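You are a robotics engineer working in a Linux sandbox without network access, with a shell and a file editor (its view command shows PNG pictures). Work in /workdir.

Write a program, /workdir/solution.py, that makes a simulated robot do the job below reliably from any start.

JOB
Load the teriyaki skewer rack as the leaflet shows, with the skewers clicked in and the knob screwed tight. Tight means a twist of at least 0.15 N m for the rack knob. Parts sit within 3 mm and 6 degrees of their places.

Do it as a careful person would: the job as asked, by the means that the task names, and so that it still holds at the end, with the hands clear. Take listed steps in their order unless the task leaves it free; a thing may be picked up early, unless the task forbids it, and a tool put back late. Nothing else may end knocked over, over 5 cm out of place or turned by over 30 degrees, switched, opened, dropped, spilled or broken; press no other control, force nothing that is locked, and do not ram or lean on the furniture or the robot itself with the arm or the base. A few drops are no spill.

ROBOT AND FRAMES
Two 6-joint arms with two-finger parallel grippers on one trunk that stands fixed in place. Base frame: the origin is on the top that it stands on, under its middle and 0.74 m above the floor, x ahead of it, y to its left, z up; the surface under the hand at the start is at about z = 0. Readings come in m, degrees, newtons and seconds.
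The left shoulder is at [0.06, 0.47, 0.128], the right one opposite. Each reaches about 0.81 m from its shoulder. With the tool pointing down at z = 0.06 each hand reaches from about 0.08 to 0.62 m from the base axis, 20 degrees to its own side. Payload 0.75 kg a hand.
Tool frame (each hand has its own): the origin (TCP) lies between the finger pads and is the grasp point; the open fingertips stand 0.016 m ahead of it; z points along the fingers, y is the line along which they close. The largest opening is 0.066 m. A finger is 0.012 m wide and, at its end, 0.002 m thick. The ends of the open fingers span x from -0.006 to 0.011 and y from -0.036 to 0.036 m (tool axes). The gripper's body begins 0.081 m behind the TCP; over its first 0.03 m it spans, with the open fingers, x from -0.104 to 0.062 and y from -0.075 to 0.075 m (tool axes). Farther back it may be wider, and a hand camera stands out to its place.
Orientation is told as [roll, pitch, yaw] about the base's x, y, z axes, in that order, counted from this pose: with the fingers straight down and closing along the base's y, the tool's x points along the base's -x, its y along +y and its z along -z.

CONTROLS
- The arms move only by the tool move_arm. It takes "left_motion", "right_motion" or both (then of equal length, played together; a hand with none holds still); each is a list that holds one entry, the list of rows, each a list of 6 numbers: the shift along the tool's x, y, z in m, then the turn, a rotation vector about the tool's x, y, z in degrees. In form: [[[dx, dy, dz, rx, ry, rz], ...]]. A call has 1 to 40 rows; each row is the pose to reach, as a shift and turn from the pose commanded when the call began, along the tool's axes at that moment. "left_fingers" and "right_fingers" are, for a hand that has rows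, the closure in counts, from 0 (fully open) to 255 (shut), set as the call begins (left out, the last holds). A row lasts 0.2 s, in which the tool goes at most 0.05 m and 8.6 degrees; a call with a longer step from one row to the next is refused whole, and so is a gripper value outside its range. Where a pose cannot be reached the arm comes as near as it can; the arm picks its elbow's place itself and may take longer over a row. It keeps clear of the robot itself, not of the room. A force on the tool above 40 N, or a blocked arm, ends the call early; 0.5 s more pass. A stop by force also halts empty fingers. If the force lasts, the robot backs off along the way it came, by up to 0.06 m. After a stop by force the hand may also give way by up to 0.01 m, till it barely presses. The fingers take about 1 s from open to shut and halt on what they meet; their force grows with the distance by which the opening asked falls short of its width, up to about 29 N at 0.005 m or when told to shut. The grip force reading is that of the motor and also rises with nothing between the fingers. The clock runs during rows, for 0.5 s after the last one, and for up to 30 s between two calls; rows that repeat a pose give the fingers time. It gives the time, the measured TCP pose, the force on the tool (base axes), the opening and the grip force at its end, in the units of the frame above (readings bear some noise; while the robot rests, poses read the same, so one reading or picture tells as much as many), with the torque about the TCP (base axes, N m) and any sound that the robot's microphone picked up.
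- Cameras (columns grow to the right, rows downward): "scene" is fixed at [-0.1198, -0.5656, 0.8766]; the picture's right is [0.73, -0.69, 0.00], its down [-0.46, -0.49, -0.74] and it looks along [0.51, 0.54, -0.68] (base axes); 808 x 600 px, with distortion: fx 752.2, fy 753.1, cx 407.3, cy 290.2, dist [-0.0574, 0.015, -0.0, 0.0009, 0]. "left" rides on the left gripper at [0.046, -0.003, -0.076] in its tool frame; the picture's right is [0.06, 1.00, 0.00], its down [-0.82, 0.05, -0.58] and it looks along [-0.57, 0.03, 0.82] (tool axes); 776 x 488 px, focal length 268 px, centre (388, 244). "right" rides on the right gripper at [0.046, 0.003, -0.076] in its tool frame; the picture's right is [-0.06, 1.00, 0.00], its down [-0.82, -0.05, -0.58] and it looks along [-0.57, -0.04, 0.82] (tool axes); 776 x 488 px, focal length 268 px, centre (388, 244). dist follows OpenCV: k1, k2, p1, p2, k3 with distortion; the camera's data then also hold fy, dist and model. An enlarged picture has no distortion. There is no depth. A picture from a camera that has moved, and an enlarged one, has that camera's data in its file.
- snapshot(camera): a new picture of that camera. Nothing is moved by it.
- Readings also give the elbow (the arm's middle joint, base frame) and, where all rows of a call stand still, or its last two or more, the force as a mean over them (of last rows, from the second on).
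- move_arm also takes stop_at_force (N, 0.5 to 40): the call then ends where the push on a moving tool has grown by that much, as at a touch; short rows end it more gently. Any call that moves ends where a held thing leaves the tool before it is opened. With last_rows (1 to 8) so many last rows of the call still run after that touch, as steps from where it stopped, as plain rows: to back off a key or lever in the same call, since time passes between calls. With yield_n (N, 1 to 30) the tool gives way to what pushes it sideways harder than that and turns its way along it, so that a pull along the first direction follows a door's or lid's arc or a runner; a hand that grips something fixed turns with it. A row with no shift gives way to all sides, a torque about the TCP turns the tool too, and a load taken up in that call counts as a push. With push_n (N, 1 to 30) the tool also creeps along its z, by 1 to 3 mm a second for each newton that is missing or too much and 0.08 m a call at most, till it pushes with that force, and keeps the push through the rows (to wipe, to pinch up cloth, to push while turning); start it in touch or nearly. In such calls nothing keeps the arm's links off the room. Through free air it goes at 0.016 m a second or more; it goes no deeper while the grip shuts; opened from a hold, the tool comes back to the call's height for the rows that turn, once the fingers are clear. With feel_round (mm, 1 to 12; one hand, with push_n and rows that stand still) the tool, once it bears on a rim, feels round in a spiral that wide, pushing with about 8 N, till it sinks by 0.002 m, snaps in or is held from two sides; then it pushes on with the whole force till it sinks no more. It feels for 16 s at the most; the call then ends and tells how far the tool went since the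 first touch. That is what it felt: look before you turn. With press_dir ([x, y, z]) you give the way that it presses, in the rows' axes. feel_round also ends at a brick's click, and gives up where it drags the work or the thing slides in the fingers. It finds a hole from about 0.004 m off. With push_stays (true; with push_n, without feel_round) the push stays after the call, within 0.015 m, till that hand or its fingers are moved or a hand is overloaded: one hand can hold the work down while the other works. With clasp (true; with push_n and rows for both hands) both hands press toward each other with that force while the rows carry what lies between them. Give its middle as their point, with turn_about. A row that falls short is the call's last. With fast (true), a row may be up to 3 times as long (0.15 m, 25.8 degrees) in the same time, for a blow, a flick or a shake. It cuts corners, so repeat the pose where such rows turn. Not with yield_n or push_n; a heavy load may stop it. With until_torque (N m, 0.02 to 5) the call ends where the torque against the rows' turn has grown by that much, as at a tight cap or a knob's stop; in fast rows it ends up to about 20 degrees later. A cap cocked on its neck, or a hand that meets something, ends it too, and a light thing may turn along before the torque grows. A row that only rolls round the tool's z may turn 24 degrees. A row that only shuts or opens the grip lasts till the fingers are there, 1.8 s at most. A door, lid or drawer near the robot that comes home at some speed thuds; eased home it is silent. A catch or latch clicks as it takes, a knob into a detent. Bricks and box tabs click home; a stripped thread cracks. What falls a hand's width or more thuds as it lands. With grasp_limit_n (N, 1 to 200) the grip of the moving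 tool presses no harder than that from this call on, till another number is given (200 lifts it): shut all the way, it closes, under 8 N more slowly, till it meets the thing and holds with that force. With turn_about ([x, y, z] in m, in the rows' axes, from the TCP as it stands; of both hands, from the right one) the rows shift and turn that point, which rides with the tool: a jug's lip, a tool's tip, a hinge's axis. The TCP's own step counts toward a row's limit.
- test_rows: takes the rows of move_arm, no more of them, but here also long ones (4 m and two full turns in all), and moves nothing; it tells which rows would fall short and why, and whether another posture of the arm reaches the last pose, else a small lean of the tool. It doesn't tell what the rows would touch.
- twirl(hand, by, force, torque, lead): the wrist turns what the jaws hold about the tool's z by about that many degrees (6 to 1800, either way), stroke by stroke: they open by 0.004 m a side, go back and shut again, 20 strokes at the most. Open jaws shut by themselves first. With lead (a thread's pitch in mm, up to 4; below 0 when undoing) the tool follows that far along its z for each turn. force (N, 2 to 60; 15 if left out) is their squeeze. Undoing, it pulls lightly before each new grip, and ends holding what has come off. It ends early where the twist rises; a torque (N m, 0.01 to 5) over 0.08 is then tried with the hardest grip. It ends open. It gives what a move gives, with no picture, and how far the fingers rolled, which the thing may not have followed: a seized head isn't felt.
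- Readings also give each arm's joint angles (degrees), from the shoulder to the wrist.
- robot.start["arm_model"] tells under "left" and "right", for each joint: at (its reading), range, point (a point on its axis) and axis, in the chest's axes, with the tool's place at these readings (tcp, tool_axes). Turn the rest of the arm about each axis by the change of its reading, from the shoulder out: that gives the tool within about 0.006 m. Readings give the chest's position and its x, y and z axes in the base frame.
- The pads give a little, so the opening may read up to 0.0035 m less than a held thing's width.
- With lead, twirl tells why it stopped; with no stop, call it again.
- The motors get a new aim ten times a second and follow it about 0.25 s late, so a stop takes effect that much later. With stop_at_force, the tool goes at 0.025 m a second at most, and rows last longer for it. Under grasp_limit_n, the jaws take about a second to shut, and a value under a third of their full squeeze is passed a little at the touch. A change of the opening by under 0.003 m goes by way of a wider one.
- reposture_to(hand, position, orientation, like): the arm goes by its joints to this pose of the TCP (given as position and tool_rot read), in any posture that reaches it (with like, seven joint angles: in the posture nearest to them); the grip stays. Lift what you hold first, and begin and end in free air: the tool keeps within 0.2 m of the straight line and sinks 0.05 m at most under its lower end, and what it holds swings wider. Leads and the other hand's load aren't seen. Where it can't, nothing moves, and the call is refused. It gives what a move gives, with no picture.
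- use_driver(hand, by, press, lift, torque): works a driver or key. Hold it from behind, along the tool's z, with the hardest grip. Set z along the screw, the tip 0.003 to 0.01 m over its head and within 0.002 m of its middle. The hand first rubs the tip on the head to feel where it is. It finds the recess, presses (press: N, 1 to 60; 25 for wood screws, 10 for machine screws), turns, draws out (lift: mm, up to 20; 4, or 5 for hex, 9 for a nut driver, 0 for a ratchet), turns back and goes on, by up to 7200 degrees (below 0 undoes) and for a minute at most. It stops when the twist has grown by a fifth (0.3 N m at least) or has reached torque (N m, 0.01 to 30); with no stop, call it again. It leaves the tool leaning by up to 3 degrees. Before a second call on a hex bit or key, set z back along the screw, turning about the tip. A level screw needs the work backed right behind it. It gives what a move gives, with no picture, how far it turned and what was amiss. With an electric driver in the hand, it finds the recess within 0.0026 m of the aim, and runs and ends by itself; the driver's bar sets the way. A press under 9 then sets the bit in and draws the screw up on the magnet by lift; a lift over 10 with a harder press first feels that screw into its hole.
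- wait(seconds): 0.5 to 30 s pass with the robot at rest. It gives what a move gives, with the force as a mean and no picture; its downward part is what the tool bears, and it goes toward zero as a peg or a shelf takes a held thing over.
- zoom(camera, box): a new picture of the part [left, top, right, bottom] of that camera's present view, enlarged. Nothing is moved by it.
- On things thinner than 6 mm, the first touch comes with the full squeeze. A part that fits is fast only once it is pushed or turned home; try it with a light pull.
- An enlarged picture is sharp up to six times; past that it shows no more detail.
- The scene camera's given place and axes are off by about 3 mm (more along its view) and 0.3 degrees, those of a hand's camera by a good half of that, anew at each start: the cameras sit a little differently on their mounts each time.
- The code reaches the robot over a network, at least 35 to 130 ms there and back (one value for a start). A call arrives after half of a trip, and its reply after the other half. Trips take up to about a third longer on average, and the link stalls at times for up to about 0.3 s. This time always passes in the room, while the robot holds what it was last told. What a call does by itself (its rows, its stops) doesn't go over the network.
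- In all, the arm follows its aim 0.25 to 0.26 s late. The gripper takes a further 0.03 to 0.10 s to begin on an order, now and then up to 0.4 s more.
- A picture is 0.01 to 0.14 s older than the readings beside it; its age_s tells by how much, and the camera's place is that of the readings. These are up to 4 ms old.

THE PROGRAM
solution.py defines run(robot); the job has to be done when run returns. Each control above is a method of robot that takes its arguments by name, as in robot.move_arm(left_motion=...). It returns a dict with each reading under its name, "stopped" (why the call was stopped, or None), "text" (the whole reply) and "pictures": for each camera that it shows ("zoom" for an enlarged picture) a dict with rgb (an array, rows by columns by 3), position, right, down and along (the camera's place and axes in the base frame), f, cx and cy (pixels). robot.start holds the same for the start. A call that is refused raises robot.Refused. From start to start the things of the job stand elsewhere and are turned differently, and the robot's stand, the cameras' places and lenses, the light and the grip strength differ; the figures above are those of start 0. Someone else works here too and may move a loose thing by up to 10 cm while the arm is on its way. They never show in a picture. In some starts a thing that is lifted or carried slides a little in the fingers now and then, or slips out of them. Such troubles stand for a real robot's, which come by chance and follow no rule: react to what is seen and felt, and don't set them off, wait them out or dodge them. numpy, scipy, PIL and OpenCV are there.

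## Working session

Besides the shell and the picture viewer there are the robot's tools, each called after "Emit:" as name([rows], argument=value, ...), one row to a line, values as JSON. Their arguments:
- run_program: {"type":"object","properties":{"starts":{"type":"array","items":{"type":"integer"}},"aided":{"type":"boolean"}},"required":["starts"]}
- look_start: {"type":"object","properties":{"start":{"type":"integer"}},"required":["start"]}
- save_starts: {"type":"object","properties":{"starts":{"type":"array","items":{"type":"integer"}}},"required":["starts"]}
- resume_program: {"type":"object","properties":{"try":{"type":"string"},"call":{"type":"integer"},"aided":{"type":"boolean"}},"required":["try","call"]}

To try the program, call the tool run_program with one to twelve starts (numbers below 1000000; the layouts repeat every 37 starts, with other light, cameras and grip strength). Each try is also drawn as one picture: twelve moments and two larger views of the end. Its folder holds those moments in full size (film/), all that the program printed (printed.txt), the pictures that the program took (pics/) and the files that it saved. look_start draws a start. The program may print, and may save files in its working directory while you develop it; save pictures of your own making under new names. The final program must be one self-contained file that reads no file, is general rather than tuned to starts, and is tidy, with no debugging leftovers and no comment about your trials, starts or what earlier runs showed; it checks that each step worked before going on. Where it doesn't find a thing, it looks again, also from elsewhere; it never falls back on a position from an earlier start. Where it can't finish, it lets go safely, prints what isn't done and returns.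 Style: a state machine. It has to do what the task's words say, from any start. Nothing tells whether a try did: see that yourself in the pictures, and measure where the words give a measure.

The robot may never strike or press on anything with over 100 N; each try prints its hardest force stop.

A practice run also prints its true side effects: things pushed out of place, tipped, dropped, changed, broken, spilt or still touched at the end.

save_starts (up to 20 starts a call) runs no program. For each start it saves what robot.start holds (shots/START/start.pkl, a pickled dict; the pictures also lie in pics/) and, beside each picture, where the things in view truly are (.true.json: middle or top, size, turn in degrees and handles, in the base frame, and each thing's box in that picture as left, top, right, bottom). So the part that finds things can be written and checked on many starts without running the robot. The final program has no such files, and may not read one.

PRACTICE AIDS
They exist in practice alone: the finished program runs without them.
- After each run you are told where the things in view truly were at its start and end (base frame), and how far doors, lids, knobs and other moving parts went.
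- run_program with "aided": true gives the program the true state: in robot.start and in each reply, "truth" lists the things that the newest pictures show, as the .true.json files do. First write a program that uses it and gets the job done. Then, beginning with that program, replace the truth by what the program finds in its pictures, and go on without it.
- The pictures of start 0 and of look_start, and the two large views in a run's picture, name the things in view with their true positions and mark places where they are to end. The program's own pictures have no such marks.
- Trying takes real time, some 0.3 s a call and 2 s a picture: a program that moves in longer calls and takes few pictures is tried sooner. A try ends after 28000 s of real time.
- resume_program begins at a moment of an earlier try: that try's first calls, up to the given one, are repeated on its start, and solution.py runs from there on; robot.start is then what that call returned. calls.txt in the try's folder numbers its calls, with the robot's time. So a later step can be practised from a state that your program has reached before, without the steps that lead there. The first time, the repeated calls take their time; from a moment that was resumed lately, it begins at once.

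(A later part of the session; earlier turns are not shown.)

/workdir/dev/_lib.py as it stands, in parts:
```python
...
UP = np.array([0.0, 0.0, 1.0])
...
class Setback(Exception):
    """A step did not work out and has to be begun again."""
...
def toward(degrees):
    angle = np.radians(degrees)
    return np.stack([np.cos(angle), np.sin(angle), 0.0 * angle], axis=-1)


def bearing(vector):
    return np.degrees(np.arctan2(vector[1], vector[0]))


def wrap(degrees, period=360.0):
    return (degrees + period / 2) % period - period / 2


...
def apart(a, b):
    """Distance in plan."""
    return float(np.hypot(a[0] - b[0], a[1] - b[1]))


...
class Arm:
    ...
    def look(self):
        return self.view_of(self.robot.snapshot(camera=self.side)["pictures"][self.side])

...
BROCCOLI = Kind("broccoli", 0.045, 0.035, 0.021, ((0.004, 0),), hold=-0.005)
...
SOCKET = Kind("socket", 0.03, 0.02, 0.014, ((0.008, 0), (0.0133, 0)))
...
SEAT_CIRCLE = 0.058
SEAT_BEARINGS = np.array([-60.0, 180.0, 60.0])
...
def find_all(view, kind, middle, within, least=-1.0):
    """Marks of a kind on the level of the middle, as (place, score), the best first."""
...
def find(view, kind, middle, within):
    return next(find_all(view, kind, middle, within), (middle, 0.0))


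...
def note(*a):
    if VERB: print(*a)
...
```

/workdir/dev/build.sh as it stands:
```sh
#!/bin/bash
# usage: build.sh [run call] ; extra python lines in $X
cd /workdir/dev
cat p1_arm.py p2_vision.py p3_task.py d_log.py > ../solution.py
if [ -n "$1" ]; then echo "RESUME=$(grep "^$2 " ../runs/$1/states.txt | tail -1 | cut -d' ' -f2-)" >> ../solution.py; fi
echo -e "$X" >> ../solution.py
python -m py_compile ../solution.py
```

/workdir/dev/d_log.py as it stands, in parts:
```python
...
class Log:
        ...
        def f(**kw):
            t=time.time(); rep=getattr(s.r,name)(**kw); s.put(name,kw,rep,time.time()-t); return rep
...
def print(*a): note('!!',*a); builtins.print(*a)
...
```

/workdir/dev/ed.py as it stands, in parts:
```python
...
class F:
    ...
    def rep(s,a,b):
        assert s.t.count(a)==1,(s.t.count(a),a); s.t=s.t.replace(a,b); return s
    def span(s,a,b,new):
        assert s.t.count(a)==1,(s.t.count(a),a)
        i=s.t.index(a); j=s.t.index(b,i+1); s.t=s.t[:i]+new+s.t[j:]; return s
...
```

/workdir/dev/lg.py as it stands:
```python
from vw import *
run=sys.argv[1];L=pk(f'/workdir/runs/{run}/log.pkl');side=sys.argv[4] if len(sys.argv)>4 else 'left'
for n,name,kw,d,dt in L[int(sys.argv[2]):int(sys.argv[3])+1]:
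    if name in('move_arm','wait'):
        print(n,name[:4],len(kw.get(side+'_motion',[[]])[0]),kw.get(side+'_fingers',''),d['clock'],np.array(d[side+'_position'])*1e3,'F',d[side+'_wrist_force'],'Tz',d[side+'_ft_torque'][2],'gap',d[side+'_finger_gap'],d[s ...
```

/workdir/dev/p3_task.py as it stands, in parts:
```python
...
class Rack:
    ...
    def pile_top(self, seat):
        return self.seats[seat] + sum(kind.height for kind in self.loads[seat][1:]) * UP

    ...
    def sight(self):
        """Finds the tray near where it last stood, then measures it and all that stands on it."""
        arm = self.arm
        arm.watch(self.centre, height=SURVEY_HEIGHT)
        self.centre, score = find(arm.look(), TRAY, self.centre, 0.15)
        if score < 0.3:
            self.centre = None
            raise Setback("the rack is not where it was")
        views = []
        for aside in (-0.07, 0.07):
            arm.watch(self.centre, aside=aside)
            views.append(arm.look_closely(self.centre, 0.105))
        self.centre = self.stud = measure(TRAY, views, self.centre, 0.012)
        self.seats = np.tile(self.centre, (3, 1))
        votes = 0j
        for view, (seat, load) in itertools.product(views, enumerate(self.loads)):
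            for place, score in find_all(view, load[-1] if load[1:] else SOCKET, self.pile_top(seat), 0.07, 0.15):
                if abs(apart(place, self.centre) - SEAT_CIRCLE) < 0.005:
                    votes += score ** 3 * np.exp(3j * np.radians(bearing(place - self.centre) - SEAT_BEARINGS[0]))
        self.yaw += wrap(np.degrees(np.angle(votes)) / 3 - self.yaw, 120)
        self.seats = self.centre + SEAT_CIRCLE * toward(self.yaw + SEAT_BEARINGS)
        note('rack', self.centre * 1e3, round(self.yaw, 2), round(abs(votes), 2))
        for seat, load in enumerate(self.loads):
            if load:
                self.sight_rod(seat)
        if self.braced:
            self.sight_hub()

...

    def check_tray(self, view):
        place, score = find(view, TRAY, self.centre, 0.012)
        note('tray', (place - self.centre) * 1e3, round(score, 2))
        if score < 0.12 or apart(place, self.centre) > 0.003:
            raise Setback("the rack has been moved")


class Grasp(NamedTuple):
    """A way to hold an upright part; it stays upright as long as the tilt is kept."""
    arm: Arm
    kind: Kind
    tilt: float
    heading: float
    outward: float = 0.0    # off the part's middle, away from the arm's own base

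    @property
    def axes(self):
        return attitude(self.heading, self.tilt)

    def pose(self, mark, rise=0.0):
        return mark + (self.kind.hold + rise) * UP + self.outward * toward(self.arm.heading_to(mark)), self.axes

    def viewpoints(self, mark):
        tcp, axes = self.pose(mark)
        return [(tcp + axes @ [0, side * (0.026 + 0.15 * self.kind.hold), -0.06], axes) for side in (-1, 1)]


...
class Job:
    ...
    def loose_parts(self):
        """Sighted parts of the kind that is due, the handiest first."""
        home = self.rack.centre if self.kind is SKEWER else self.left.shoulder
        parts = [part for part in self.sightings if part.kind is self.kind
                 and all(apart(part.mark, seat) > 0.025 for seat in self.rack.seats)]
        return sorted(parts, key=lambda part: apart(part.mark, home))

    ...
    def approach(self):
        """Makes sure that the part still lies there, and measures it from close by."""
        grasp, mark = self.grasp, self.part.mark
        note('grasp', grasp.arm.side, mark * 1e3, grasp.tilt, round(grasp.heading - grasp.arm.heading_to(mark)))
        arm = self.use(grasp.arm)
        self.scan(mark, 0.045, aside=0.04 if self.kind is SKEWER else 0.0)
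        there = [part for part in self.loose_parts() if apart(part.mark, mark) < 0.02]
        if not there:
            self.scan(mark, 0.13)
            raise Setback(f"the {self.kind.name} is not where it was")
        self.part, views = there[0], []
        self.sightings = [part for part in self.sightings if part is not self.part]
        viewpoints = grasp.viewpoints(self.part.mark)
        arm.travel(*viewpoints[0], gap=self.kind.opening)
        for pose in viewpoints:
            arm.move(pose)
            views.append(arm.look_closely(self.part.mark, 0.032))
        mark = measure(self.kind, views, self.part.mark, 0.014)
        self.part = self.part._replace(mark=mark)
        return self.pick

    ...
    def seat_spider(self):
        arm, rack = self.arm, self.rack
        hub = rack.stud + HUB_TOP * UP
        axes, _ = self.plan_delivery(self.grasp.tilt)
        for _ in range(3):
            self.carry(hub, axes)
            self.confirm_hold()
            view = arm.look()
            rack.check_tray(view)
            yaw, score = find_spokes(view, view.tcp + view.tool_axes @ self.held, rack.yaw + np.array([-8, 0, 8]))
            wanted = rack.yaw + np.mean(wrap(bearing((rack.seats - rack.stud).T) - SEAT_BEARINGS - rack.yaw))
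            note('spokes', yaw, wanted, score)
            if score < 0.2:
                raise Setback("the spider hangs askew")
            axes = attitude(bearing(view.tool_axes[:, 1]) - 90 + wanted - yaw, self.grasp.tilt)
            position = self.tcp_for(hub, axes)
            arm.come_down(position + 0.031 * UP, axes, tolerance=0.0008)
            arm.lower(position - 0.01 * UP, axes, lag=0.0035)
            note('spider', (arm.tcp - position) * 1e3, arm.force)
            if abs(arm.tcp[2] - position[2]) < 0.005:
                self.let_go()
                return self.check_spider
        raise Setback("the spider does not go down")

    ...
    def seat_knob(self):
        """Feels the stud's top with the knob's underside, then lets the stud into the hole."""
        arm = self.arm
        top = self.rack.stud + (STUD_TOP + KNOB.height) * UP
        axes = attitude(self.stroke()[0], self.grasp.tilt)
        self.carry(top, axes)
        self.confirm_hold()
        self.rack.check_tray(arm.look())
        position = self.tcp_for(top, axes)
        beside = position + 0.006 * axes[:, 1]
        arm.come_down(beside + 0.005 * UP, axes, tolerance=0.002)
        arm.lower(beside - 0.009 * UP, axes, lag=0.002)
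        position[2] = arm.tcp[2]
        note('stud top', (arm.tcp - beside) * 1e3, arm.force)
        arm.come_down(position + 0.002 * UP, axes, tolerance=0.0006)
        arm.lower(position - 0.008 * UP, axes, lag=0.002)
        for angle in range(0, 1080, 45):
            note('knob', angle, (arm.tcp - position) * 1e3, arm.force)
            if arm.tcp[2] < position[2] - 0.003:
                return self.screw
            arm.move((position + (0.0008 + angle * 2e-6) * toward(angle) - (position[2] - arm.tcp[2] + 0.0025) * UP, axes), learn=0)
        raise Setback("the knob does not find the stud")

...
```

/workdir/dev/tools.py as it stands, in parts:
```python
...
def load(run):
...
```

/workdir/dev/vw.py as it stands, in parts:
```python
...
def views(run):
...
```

View /workdir/pics/m1.png

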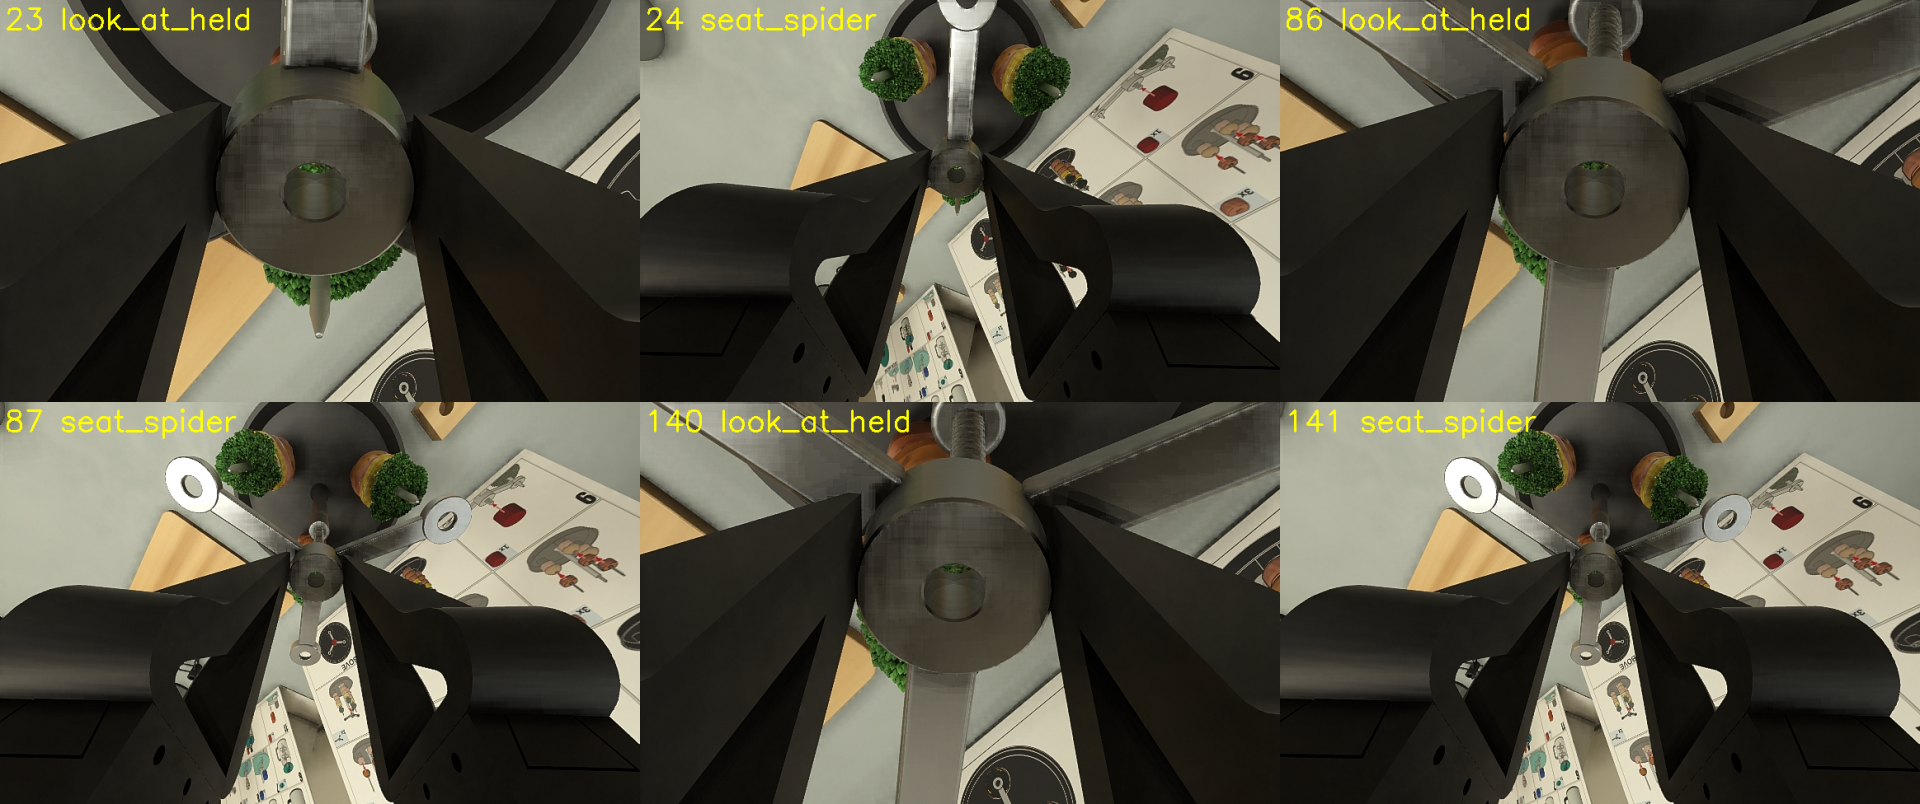

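```bash
cd /workdir; grep -E "pile" runs/024_start0/out.txt; cat dev/vw.py; cat dev/ed.py; cat dev/sv.py
```

```text
[92] pile [-0.55 -1.84  0.  ] 0.45
[245] pile [-0.45  1.47  0.  ] 0.39
[285] pile [0.49 0.14 0.  ] 0.39
[390] pile [-1.57  0.56  0.  ] 0.39
[511] pile [ 1.7  -2.61  0.  ] 0.59
[663] pile [ 1.78 -2.15  0.  ] 0.58
[831] pile [ 1.54 -1.71  0.  ] 0.56
import pickle, glob, os, sys
from mont import mont
_src=''.join(open('/workdir/dev/'+f).read() for f in ('p1_arm.py','p2_vision.py','p3_task.py') if os.path.exists('/workdir/dev/'+f))
open('/workdir/dev/_lib.py','w').write(_src+'\ndef note(*a):\n    if VERB: print(*a)\nVERB=[]\n')
from _lib import *
np.set_printoptions(precision=2,suppress=True,linewidth=170)
class LV(View):
    def __init__(s): pass
    @property
    def rgb(s):
        if '_rgb' not in s.__dict__: s._rgb=np.ascontiguousarray(cv2.imread(s.file)[:,:,::-1])
        return s._rgb
def pk(fn):
    f=open(fn,'rb'); L=[]
    while True:
        try: L.append(pickle.load(f))
        except Exception: return L
def views(run):
    run='/workdir/runs/'+run
    files=sorted(glob.glob(run+'/pics/*.png'),key=lambda s:int(os.path.basename(s).split('_')[0]))
    files=[x for x in files if not os.path.basename(x).startswith('000_')]
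    ns=[n for n,name,kw,d,dt in pk(run+'/log.pkl') if name in('zoom','snapshot')]
    if len(files)!=len(ns): print('warning',len(files),len(ns))
    fm=dict(zip(ns,files[max(0,len(files)-len(ns)):]));V=[]
    for d in pk(run+'/views.pkl'):
        v=LV();v.__dict__.update(d);v.file=fm.get(d['n']);V.append(v)
    return V
def fake(v):
    a=Arm.__new__(Arm);a.shoulder=np.array([.06,.47 if v.side=='left' else -.47,.128]);a.nominal_mount=v.nominal;return a
def replace(v,e):
    a=fake(v);v.place(a.true_pose(v.joints,e),a.mount(e))
def plan(v,c,half,z,px):
    g=np.arange(-half,half,px);X,Y=np.meshgrid(c[0]+g,c[1]-g)
    return cv2.remap(v.rgb,v.project(np.dstack([X,Y,0*X+z])).astype(np.float32),None,cv2.INTER_CUBIC)[:,:,::-1].copy()
def bgr(v): return v.rgb[:,:,::-1].copy()
def dots(im,px,col=(0,255,0),r=1):
    for p in np.reshape(px,(-1,2)):
        if np.abs(p).max()<1e4: cv2.circle(im,tuple(int(x) for x in np.round(p*16)),int(r*16),col,-1 if r<3 else 1,cv2.LINE_AA,4)
import re,json
def tour_views(run):
    V=views(run)[:21];fn=f'/workdir/runs/{run}/err.pkl'
    if not os.path.exists(fn):
        E={}
        for side in('left','right'):
            W=[v for v in V if v.side==side];a=fake(W[0]);a.errors=np.zeros(15);a.read=lambda r:0;a.reply=0
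            calibrate(a,W,[v.joints for v in W]);E[side]=a.errors
        pickle.dump(E,open(fn,'wb'))
    E=pickle.load(open(fn,'rb'))
    for v in V: replace(v,E[v.side])
    return V
def truth(run):
    s=int(run.split('start')[1])%37;T={}
    for f in glob.glob(f'/workdir/shots/{s}/pics/*.true.json'):
        d=json.load(open(f))
        for t in (d if isinstance(d,list) else d['things']):
            if 'centre' in t: T[tuple(np.round(t['centre'],3))]=t['name']
    return [(n,np.array(p)) for p,n in T.items()]
TOURS=[os.path.basename(r) for r in sorted(glob.glob('/workdir/runs/005_*')+glob.glob('/workdir/runs/016_*'))]
def casts(V):
    for side in('left','right'):
        W=[v for v in V if v.side==side]
        if not W: continue
        c=colour_cast([v for v in W if v.focal<270][:9] or W[:9])
        for v in W: v.cast=c
    return V
import sys
class F:
    def __init__(s,fn): s.fn=fn; s.t=open(fn).read()
    def rep(s,a,b):
        assert s.t.count(a)==1,(s.t.count(a),a); s.t=s.t.replace(a,b); return s
    def span(s,a,b,new):
        assert s.t.count(a)==1,(s.t.count(a),a)
        i=s.t.index(a); j=s.t.index(b,i+1); s.t=s.t[:i]+new+s.t[j:]; return s
    def __enter__(s): return s
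    def __exit__(s,e,*a):
        if e is None: open(s.fn,'w').write(s.t)
# sv.py run n0 n1 [cols] [width] : montage of the views logged between calls n0..n1 (or a python filter)
from vw import *
run=sys.argv[1]
V=views(run);V=[v for v in V if eval(sys.argv[2],dict(v=v,n=v.n,**{k:getattr(v,k,None) for k in('by','kind','state','side')}))]
ims=[]
for v in V:
    im=bgr(v);cv2.putText(im,'%d %s'%(v.n,v.by[:12]),(5,35),0,1.2,(0,255,255),2);ims.append(im)
print(len(ims));mont(ims,'/workdir/pics/m1.png',int(sys.argv[3]) if len(sys.argv)>3 else 5,int(sys.argv[4]) if len(sys.argv)>4 else 320)
```

```bash
cd /workdir/dev; python sv.py 025_start0 "by=='sight' or (by=='sight_rod' and n<70)" 3 640; cat > t1.py <<'E'
from vw import *
V=views('025_start0')
c=np.array([357.07,142.04,31.4])/1e3
for v in V:
    if v.by=='sight' and v.focal>300:
        L=[(round(s,2),round(float(bearing(p-c))),round(apart(p,c)*1e3,1)) for p,s in find_all(v,BROCCOLI,c+.121*UP,.07,.15) if abs(apart(p,c)-.058)<.005]
        print(v.n,len(L),L[:12])
    if v.by=='seat_spider':
        print(v.n,[round(find(v,BROCCOLI,c+.121*UP+.058*toward(b),.004)[1],2) for b in (-60,180,60,0,120,240)])
E
python t1.py
```

```text
warning 36 35
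12
warning 36 35
24 [0.16, 0.36, 0.36, 0.0, 0.0, 0.0]
48 71 [(0.55, -179, 59.1), (0.51, -179, 56.1), (0.51, 180, 59.6), (0.5, -177, 58.5), (0.5, -177, 59.2), (0.5, 180, 56.0), (0.49, 179, 57.0), (0.49, 179, 57.9), (0.49, 62, 55.1), (0.48, 62, 56.3), (0.48, 177, 53.1), (0.47, 61, 57.4)]
50 231 [(0.58, 60, 58.3), (0.52, -58, 56.9), (0.49, -59, 58.1), (0.49, 62, 59.2), (0.48, 59, 60.0), (0.48, 58, 58.8), (0.47, -58, 56.0), (0.46, 58, 53.5), (0.45, -58, 55.1), (0.45, -56, 53.3), (0.44, 58, 55.4), (0.44, 59, 55.0)]
87 [0.0, 0.39, 0.48, 0.0, 0.0, 0.0]
106 67 [(0.55, -179, 59.3), (0.53, -177, 58.7), (0.52, 62, 54.9), (0.5, -177, 59.5), (0.5, -179, 56.2), (0.49, 62, 56.0), (0.49, 179, 57.9), (0.48, 179, 57.2), (0.48, 61, 57.0), (0.46, 178, 53.5), (0.46, 177, 54.4), (0.45, 60, 56.5)]
108 238 [(0.58, 60, 58.5), (0.5, -58, 56.7), (0.48, 60, 55.3), (0.47, 57, 53.9), (0.46, 58, 58.7), (0.46, 59, 60.1), (0.46, 59, 60.8), (0.45, -56, 55.9), (0.45, 58, 53.7), (0.45, 59, 57.3), (0.45, 58, 55.5), (0.44, 59, 53.1)]
141 [0.0, 0.4, 0.43, 0.0, 0.0, 0.0]
```

View /workdir/pics/m1.png

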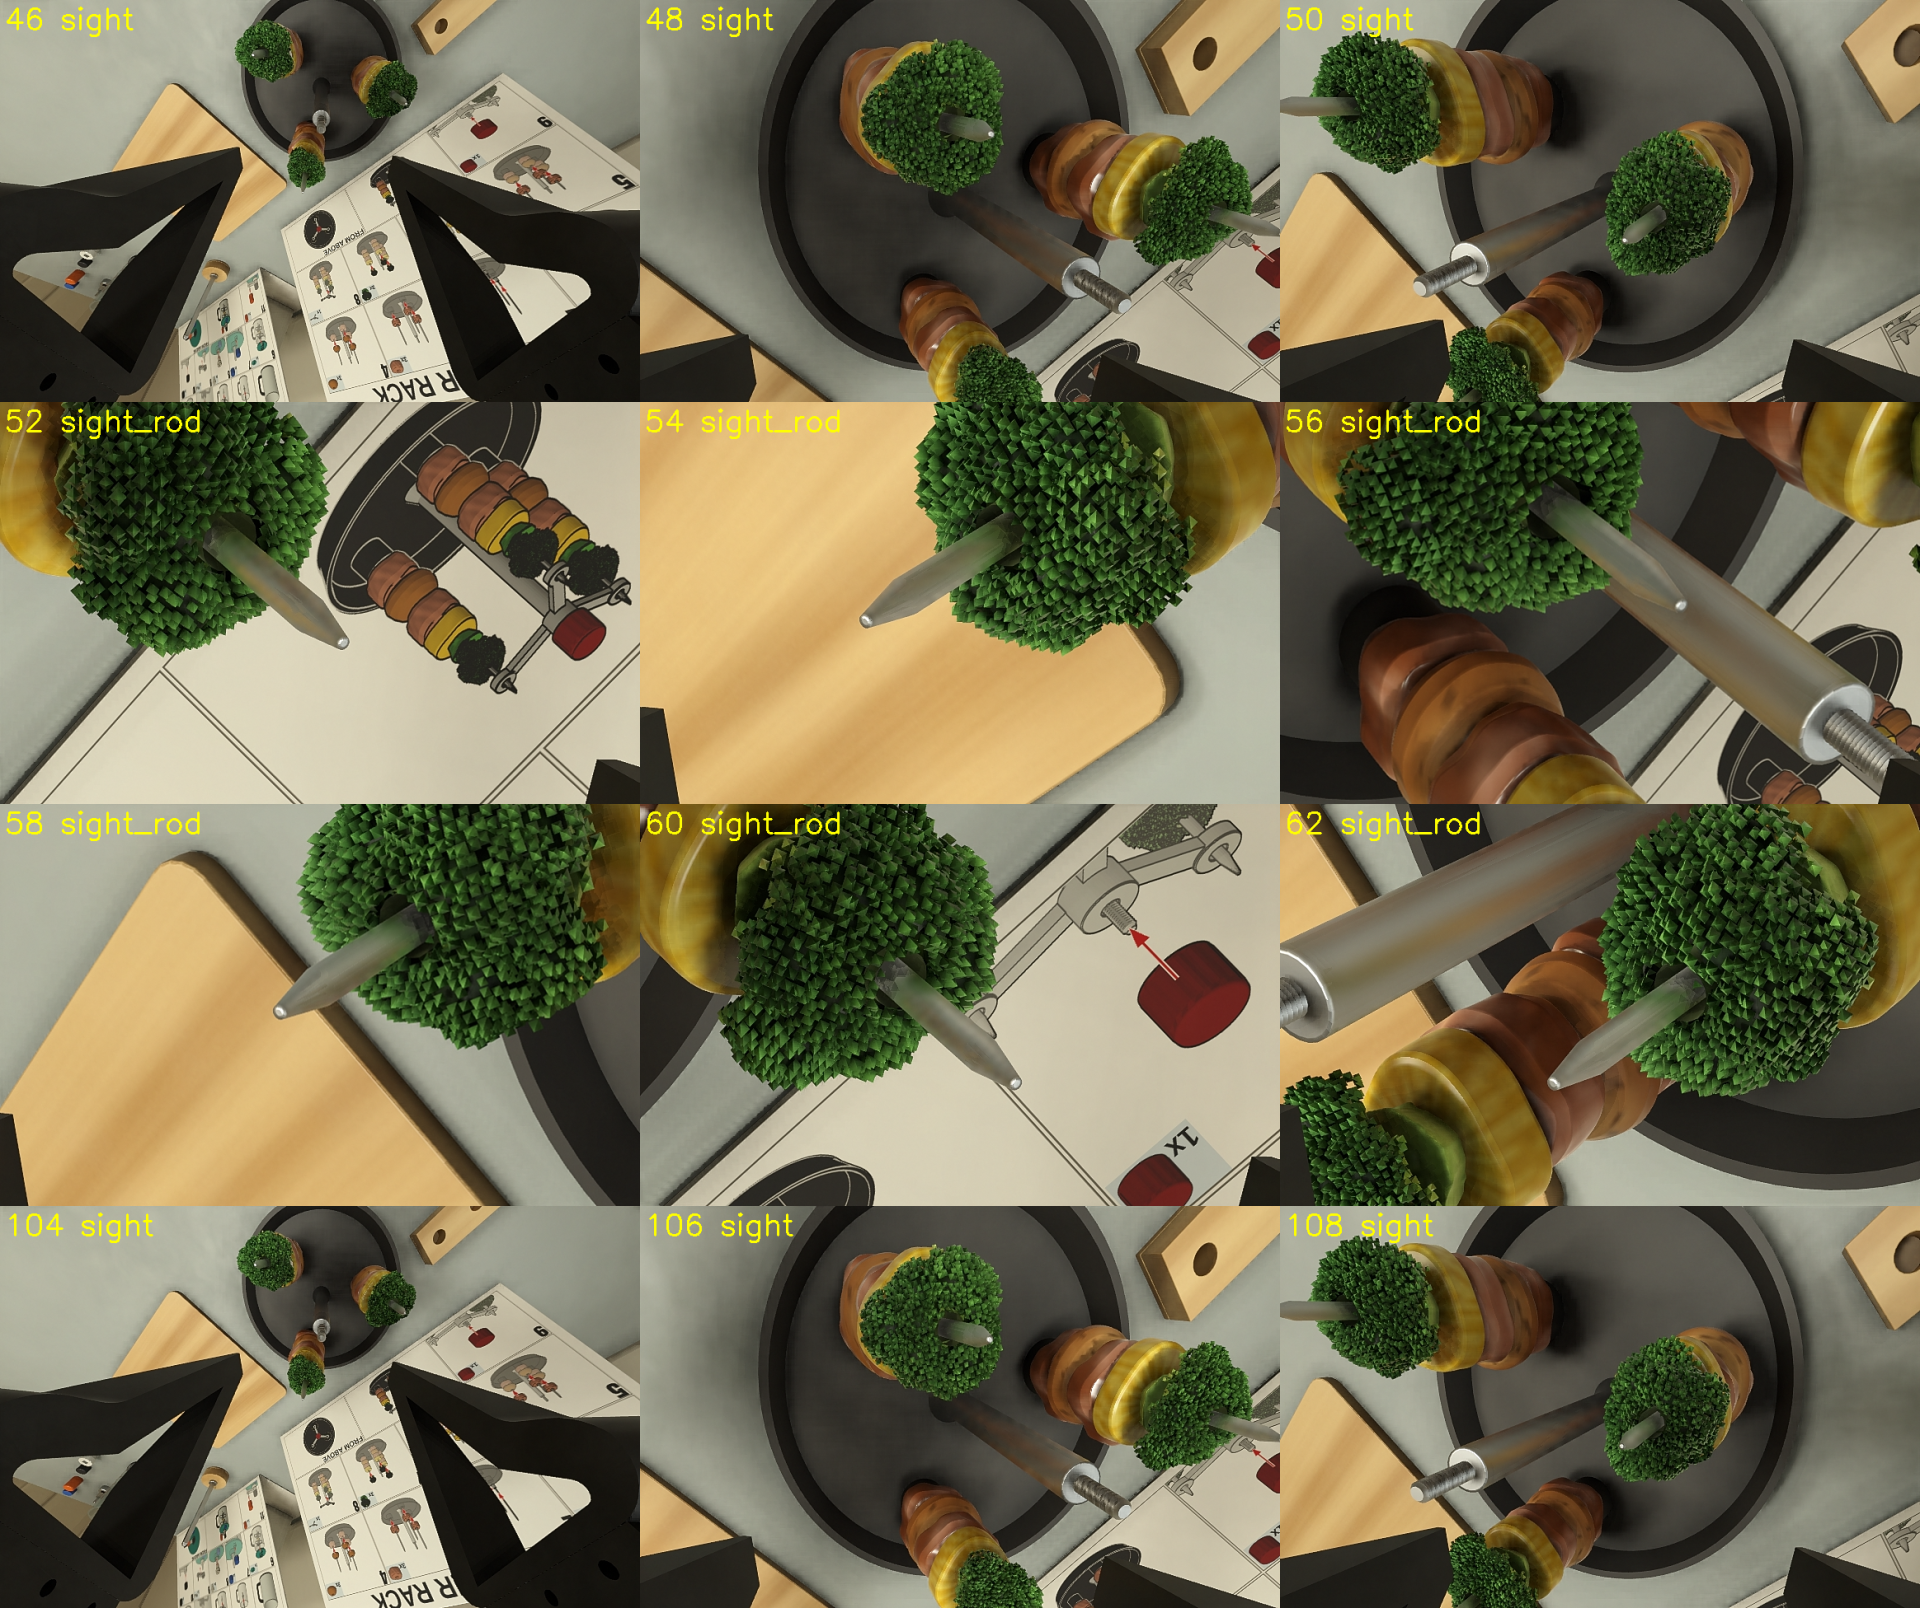

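```bash
cd /workdir/dev; cat > e1.py <<'E'
from ed import F
with F('p3_task.py') as f:
    f.span("            for place, score in find_all(view, load[-1] if load[1:]","        self.yaw += wrap",
'''            marks = find_all(view, load[-1] if load[1:] else SOCKET, self.pile_top(seat), 0.07, 0.15)
            for place, score in [mark for mark in marks if abs(apart(mark[0], self.centre) - SEAT_CIRCLE) < 0.005][:3]:
                votes += score ** 3 * np.exp(3j * np.radians(bearing(place - self.centre) - SEAT_BEARINGS[0]))
''')
    f.span("    def check_tray(self, view):","\n\nclass Grasp",
'''    def check_place(self, view):
        """The loaded rack has to show a crown of broccoli where one was."""
        scores = [find(view, BROCCOLI, self.pile_top(seat), 0.004)[1] for seat in range(3)]
        note('crowns', np.array(scores))
        if max(scores) < 0.25:
            raise Setback("the rack has been moved")
''')
    f.rep("            rack.check_tray(view)","            rack.check_place(view)")
    f.rep("self.rack.check_tray(arm.look())","self.rack.check_place(arm.look())")
    f.rep("there = [part for part in self.loose_parts() if apart(part.mark, mark) < 0.02]",
          "there = [part for part in self.loose_parts()\n                 if apart(part.mark, mark) < 0.02 and abs(wrap(part.yaw - self.part.yaw, 120)) < 8]")
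E
python e1.py; X="PATIENCE=3\nRESUME['seen']=[(n,m,70.5 if n=='spider' else y) for n,m,y in RESUME['seen']]" ./build.sh 024_start0 831; grep -o "('spider'[^)]*)" ../runs/025_start0/states.txt
```

```text
('spider', [0.4768102787517522, 0.4666806150375389, 0.016], 130.04829999365143)
('spider', [0.4770263981171843, 0.46651833285639654, 0.012750459958528396], 70.12306705179428)
('spider', [0.47771182859634653, 0.4651847928203039, 0.014474011771979923], 69.77695975425532)
```

Emit:
resume_program(try="024_start0", call=1556)

```text
start 0: the program ran to its end; ended at 2269 s after 149 calls; force stops 0; side effects: none; picture: runs/026_start0/film.png
truly, at the start (base frame, m): skewer rack middle [0.361, 0.145, 0.094], turned -90.0 degrees; chicken chunk middle [0.22, 0.445, 0.02], turned 107.0 degrees; chicken chunk middle [0.241, 0.376, 0.02], turned 154.0 degrees; chicken chunk middle [0.262, 0.307, 0.02], turned -159.0 degrees; mushroom cap middle [0.25, -0.027, 0.021], turned 118.0 degrees; mushroom cap middle [0.247, -0.099, 0.021], turned 165.0 degrees; mushroom cap middle [0.243, -0.171, 0.021], turned -148.0 degrees; chicken chunk middle [0.289, 0.466, 0.02], turned 169.0 degrees; chicken chunk middle [0.31, 0.397, 0.02], turned -144.0 degrees; chicken chunk middle [0.331, 0.328, 0.02], turned -97.0 degrees; pineapple chunk middle [0.32, -0.031, 0.018], turned -180.0 degrees; pineapple chunk middle [0.317, -0.104, 0.018], turned -133.0 degrees; pineapple chunk middle [0.315, -0.176, 0.018], turned -86.0 degrees; broccoli crown middle [0.394, -0.034, 0.029], turned -149.0 degrees; broccoli crown middle [0.39, -0.106, 0.029], turned -102.0 degrees; broccoli crown middle [0.387, -0.178, 0.029], turned -55.0 degrees
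truly, at the end (base frame, m): skewer rack middle [0.361, 0.145, 0.094], turned -90.0 degrees; chicken chunk middle [0.389, 0.194, 0.088], turned -178.0 degrees; chicken chunk middle [0.389, 0.094, 0.042], turned 132.0 degrees; chicken chunk middle [0.39, 0.196, 0.042], turned 175.0 degrees; mushroom cap middle [0.39, 0.094, 0.065], turned 141.0 degrees; mushroom cap middle [0.304, 0.144, 0.065], turned 180.0 degrees; mushroom cap middle [0.388, 0.196, 0.065], turned -110.0 degrees; chicken chunk middle [0.303, 0.145, 0.042], turned 128.0 degrees; chicken chunk middle [0.389, 0.094, 0.088], turned -179.0 degrees; chicken chunk middle [0.304, 0.145, 0.088], turned -126.0 degrees; pineapple chunk middle [0.389, 0.095, 0.108], turned 140.0 degrees; pineapple chunk middle [0.303, 0.143, 0.108], turned -121.0 degrees; pineapple chunk middle [0.391, 0.195, 0.108], turned 14.0 degrees; broccoli crown middle [0.39, 0.096, 0.135], turned -136.0 degrees; broccoli crown middle [0.302, 0.145, 0.135], turned -70.0 degrees; broccoli crown middle [0.389, 0.195, 0.135], turned -20.0 degrees
seat_knob: the rack has been moved
sight_rack: a skewer does not stand in its socket
sight_rack: a skewer does not stand in its socket
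```

```bash
cd /workdir; cat runs/026_start0/out.txt | cut -c1-260
```

```text
[2] ===== 2 spider None clock 2069.4 real 0
[4] grasp left [476.81 466.68  16.  ] 0 11
[6] seen sp(477,467)
[11] measure spider [476.92 466.81  14.  ] [0.41 0.38] 0.02
[11] measure spider [477.   466.82  13.85] [0.52 0.48] 0.06
[16] at grasp [ 0.34 -0.18  0.66] [0.3 0.2 1.1]
[22] held [ 0.66 -1.04  0.  ] 0.31 0.0231
[23] crowns [0.   0.37 0.44]
[23] spokes -3.5247602160545695 -0.21012177228765927 0.42973393201828003
[32] spider [ 0.68 -0.82 24.71] [ 6.  -6.   4.6]
[34] held [-1.41 -0.72 -0.  ] 0.29 0.0231
[35] crowns [0.05 0.42 0.46]
[35] spokes -0.2745865914679263 -0.21012177228765927 0.4321233034133911
[53] spider [ 0.25  0.29 22.54] [ 1.1 -0.5  4.2]
[55] held [-1.54 -0.88 -0.01] 0.28 0.0231
[56] crowns [0.   0.4  0.31]
[56] spokes -0.8095061079973314 -0.21012177228765927 0.41813862323760986
[76] spider [-0.4   0.66 -0.83] [ 0.   0.3 11.5]
[84] measure spider [357.22 141.34 175.89] [0.34 0.29] 0.17
[84] measure spider [357.31 141.37 175.67] [0.41 0.42] 0.14
[84] hub [ 0.3  -0.2  -2.81]
[84] ===== 1 knob None clock 2166.6 real 133
[86] grasp left [187.47 209.24  22.  ] 0 0
[88] seen kn(189,199)
[93] measure knob [188.66 197.93  19.67] [0.49 0.55] 0.04
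[93] measure knob [189.15 197.52  20.01] [0.45 0.5 ] 0.06
[98] at grasp [ 0.21  0.29 -0.76] [-1.   2.4  1.2]
[103] held [ 0.67  1.25 -0.01] 0.53 0.0284
[104] crowns [0. 0. 0.]
[104] !! seat_knob: the rack has been moved
[116] set down [ 0.01  0.54 -0.53]
[126] measure rack [357.29 141.89  30.37] [0.33 0.32] 0.2
[126] measure rack [357.32 141.89  30.42] [0.34 0.33] 0.19
[126] rack [357.32 141.89  30.42] 2.85 0.81
[128] rod 0 [ 0.1 -2.6  0. ] [ 0.05 -1.3   0.  ] 0.34
[130] rod 0 [-2.17  0.34  0.  ] [-2.67  0.41  0.  ] 0.23
[130] !! sight_rack: a skewer does not stand in its socket
[140] measure rack [357.32 141.73  29.95] [0.33 0.32] 0.01
[140] measure rack [357.4  141.69  29.81] [0.36 0.33] 0.02
[140] rack [357.4  141.69  29.81] 2.79 0.82
[142] rod 0 [ 0.1 -2.3  0. ] [ 0.05 -1.2   0.  ] 0.33
[144] rod 0 [-2.17  0.34  0.  ] [-2.67  0.42  0.  ] 0.23
[144] !! sight_rack: a skewer does not stand in its socket
[149] END 1 clock 2268.8 real 225
```

```bash
cd /workdir/dev; python sv.py 026_start0 "22<=n<=104 or n in (128,130)" 4 480; python lg.py 026_start0 22 77
```

```text
warning 29 28
15
24 move 2  2103.2 [363.3 141.6 232.4] F [-0.7, 0.6, -1.5] Tz -0.08 gap 0.0231 29.0 
25 move 2  2104.4 [362.1 142.7 225.2] F [3.1, -2.5, 1.6] Tz -0.02 gap 0.0231 29.3 
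26 move 2  2105.4 [362.3 142.8 221.6] F [5.8, -5.9, 2.0] Tz 0.03 gap 0.0231 29.4 
27 move 2  2106.5 [361.7 142.2 219.9] F [5.6, -6.4, 1.5] Tz 0.0 gap 0.0231 28.9 
28 move 2  2107.6 [362.6 141.9 218.1] F [5.6, -6.0, 2.1] Tz -0.01 gap 0.0231 29.1 
29 move 2  2108.7 [362.3 142.3 213.7] F [-2.0, 1.9, -2.3] Tz -0.08 gap 0.0231 28.6 
30 move 2  2109.7 [363.1 141.  213.2] F [5.7, -6.0, 0.3] Tz 0.01 gap 0.0231 29.0 
31 move 2  2110.8 [363.  141.1 213.2] F [6.4, -7.1, 2.1] Tz -0.04 gap 0.0231 28.9 
32 move 2  2111.8 [363.  141.2 213.2] F [6.0, -6.0, 4.6] Tz -0.03 gap 0.0231 29.5 
33 move 5  2113.5 [361.3 141.9 235.5] F [-6.0, 5.5, -6.1] Tz 0.02 gap 0.0231 28.8 
36 move 2  2115.0 [362.1 141.6 231.4] F [5.3, -7.0, 2.1] Tz 0.07 gap 0.0231 28.6 
37 move 2  2116.1 [362.7 141.8 224.5] F [7.1, -6.6, 1.7] Tz -0.11 gap 0.0231 29.4 
38 move 2  2117.2 [362.2 142.9 223.4] F [6.1, -5.6, 2.2] Tz 0.1 gap 0.0231 29.3 
39 move 2  2118.2 [361.6 141.7 218.7] F [-1.9, 1.6, -1.3] Tz 0.08 gap 0.0231 28.9 
40 move 3  2119.5 [362.2 141.7 232.3] F [-6.4, 6.0, -5.2] Tz -0.03 gap 0.0231 29.6 
41 move 2  2120.6 [363.8 142.9 225.2] F [7.5, -6.2, 2.2] Tz -0.1 gap 0.0231 29.0 
42 move 2  2121.7 [361.9 141.4 221.9] F [6.5, -7.4, 1.1] Tz 0.07 gap 0.0231 29.4 
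43 move 2  2122.7 [362.7 143.2 220.2] F [1.4, -1.2, 0.3] Tz -0.1 gap 0.0231 29.3 
44 move 2  2123.8 [361.3 142.  218.6] F [-1.6, 0.4, -1.5] Tz -0.04 gap 0.0231 29.1 
45 move 3  2125.2 [362.4 141.8 231.6] F [-6.7, 5.3, -4.2] Tz 0.11 gap 0.0231 29.0 
46 move 2  2126.3 [363.4 141.3 225.6] F [5.8, -6.7, 2.2] Tz -0.07 gap 0.0231 28.9 
47 move 2  2127.4 [362.9 142.3 221. ] F [6.6, -7.6, 2.0] Tz 0.05 gap 0.0231 29.1 
48 move 2  2128.4 [362.1 142.  219. ] F [5.8, -6.8, 1.3] Tz 0.09 gap 0.0231 28.9 
49 move 2  2129.5 [361.9 142.2 212.7] F [2.6, -2.6, 1.4] Tz -0.04 gap 0.0231 29.2 
50 move 2  2130.5 [362.1 143.1 213.8] F [-0.3, -1.3, -3.1] Tz 0.0 gap 0.0231 29.2 
51 move 2  2131.6 [362.2 141.5 212.6] F [1.7, -1.2, 5.4] Tz -0.04 gap 0.0231 29.0 
52 move 2  2132.7 [362.5 142.4 211.4] F [4.2, -3.7, 3.3] Tz 0.03 gap 0.0231 29.2 
53 move 2  2133.7 [362.6 142.4 211. ] F [1.1, -0.5, 4.2] Tz -0.05 gap 0.0231 29.0 
54 move 5  2135.4 [362.4 142.  234.3] F [-4.1, 4.6, -4.0] Tz -0.08 gap 0.0231 28.5 
57 move 2  2136.9 [361.8 141.6 230.6] F [6.0, -8.2, 1.5] Tz -0.05 gap 0.0231 29.4 
58 move 2  2138.0 [362.3 142.1 225.3] F [5.7, -6.6, 1.6] Tz -0.08 gap 0.0231 28.7 
59 move 2  2139.1 [362.  142.5 221.2] F [5.0, -7.3, 2.6] Tz 0.09 gap 0.0231 28.8 
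60 move 2  2140.2 [362.2 142.8 221.2] F [4.2, -4.7, 1.5] Tz 0.07 gap 0.0231 29.2 
61 move 2  2141.2 [362.8 142.6 219.1] F [5.1, -5.8, 2.1] Tz -0.03 gap 0.0231 29.2 
62 move 2  2142.3 [362.7 142.5 218.2] F [6.1, -5.7, 1.8] Tz -0.09 gap 0.0231 29.1 
63 move 2  2143.4 [362.4 142.6 216. ] F [5.9, -6.6, 1.3] Tz -0.04 gap 0.0231 29.0 
64 move 2  2144.4 [362.8 142.5 213.3] F [5.3, -5.2, 1.6] Tz -0.08 gap 0.0231 29.0 
65 move 2  2145.5 [362.4 142.6 210.6] F [5.8, -6.6, 1.0] Tz -0.06 gap 0.0231 29.2 
66 move 2  2146.6 [362.5 142.5 209.9] F [6.6, -4.8, 1.1] Tz -0.02 gap 0.0231 29.3 
67 move 2  2147.7 [362.4 142.9 207.2] F [5.8, -5.0, 2.2] Tz -0.02 gap 0.0231 28.5 
68 move 2  2148.7 [362.1 143.  200.6] F [5.8, -5.5, 2.6] Tz -0.06 gap 0.0231 28.8 
69 move 2  2149.8 [361.  143.1 199.2] F [0.3, -0.1, -0.6] Tz -0.1 gap 0.0231 29.4 
70 move 2  2150.9 [361.9 143.3 196.6] F [3.8, -4.3, 2.9] Tz 0.05 gap 0.0231 29.2 
71 move 2  2152.0 [362.1 143.1 195.3] F [0.0, -1.0, 1.8] Tz -0.03 gap 0.0231 29.6 
72 move 2  2153.0 [362.1 143.3 193.1] F [3.4, -1.3, 2.6] Tz 0.03 gap 0.0231 29.3 
73 move 2  2154.1 [362.1 143.3 190.5] F [1.3, 0.0, 1.7] Tz -0.01 gap 0.0231 29.4 
74 move 2  2155.2 [362.3 143.3 189.6] F [-0.8, 1.3, 3.5] Tz -0.04 gap 0.0231 28.4 
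75 move 2  2156.3 [362.  143.1 188. ] F [-0.5, 1.0, 2.4] Tz -0.04 gap 0.0231 29.3 
76 move 2  2157.3 [362.  143.1 187.7] F [0.0, 0.3, 11.5] Tz 0.08 gap 0.0231 28.6 
77 move 1 104 2158.2 [361.9 143.7 186.1] F [0.2, 0.3, -1.9] Tz 0.01 gap 0.0392 0.0 
```

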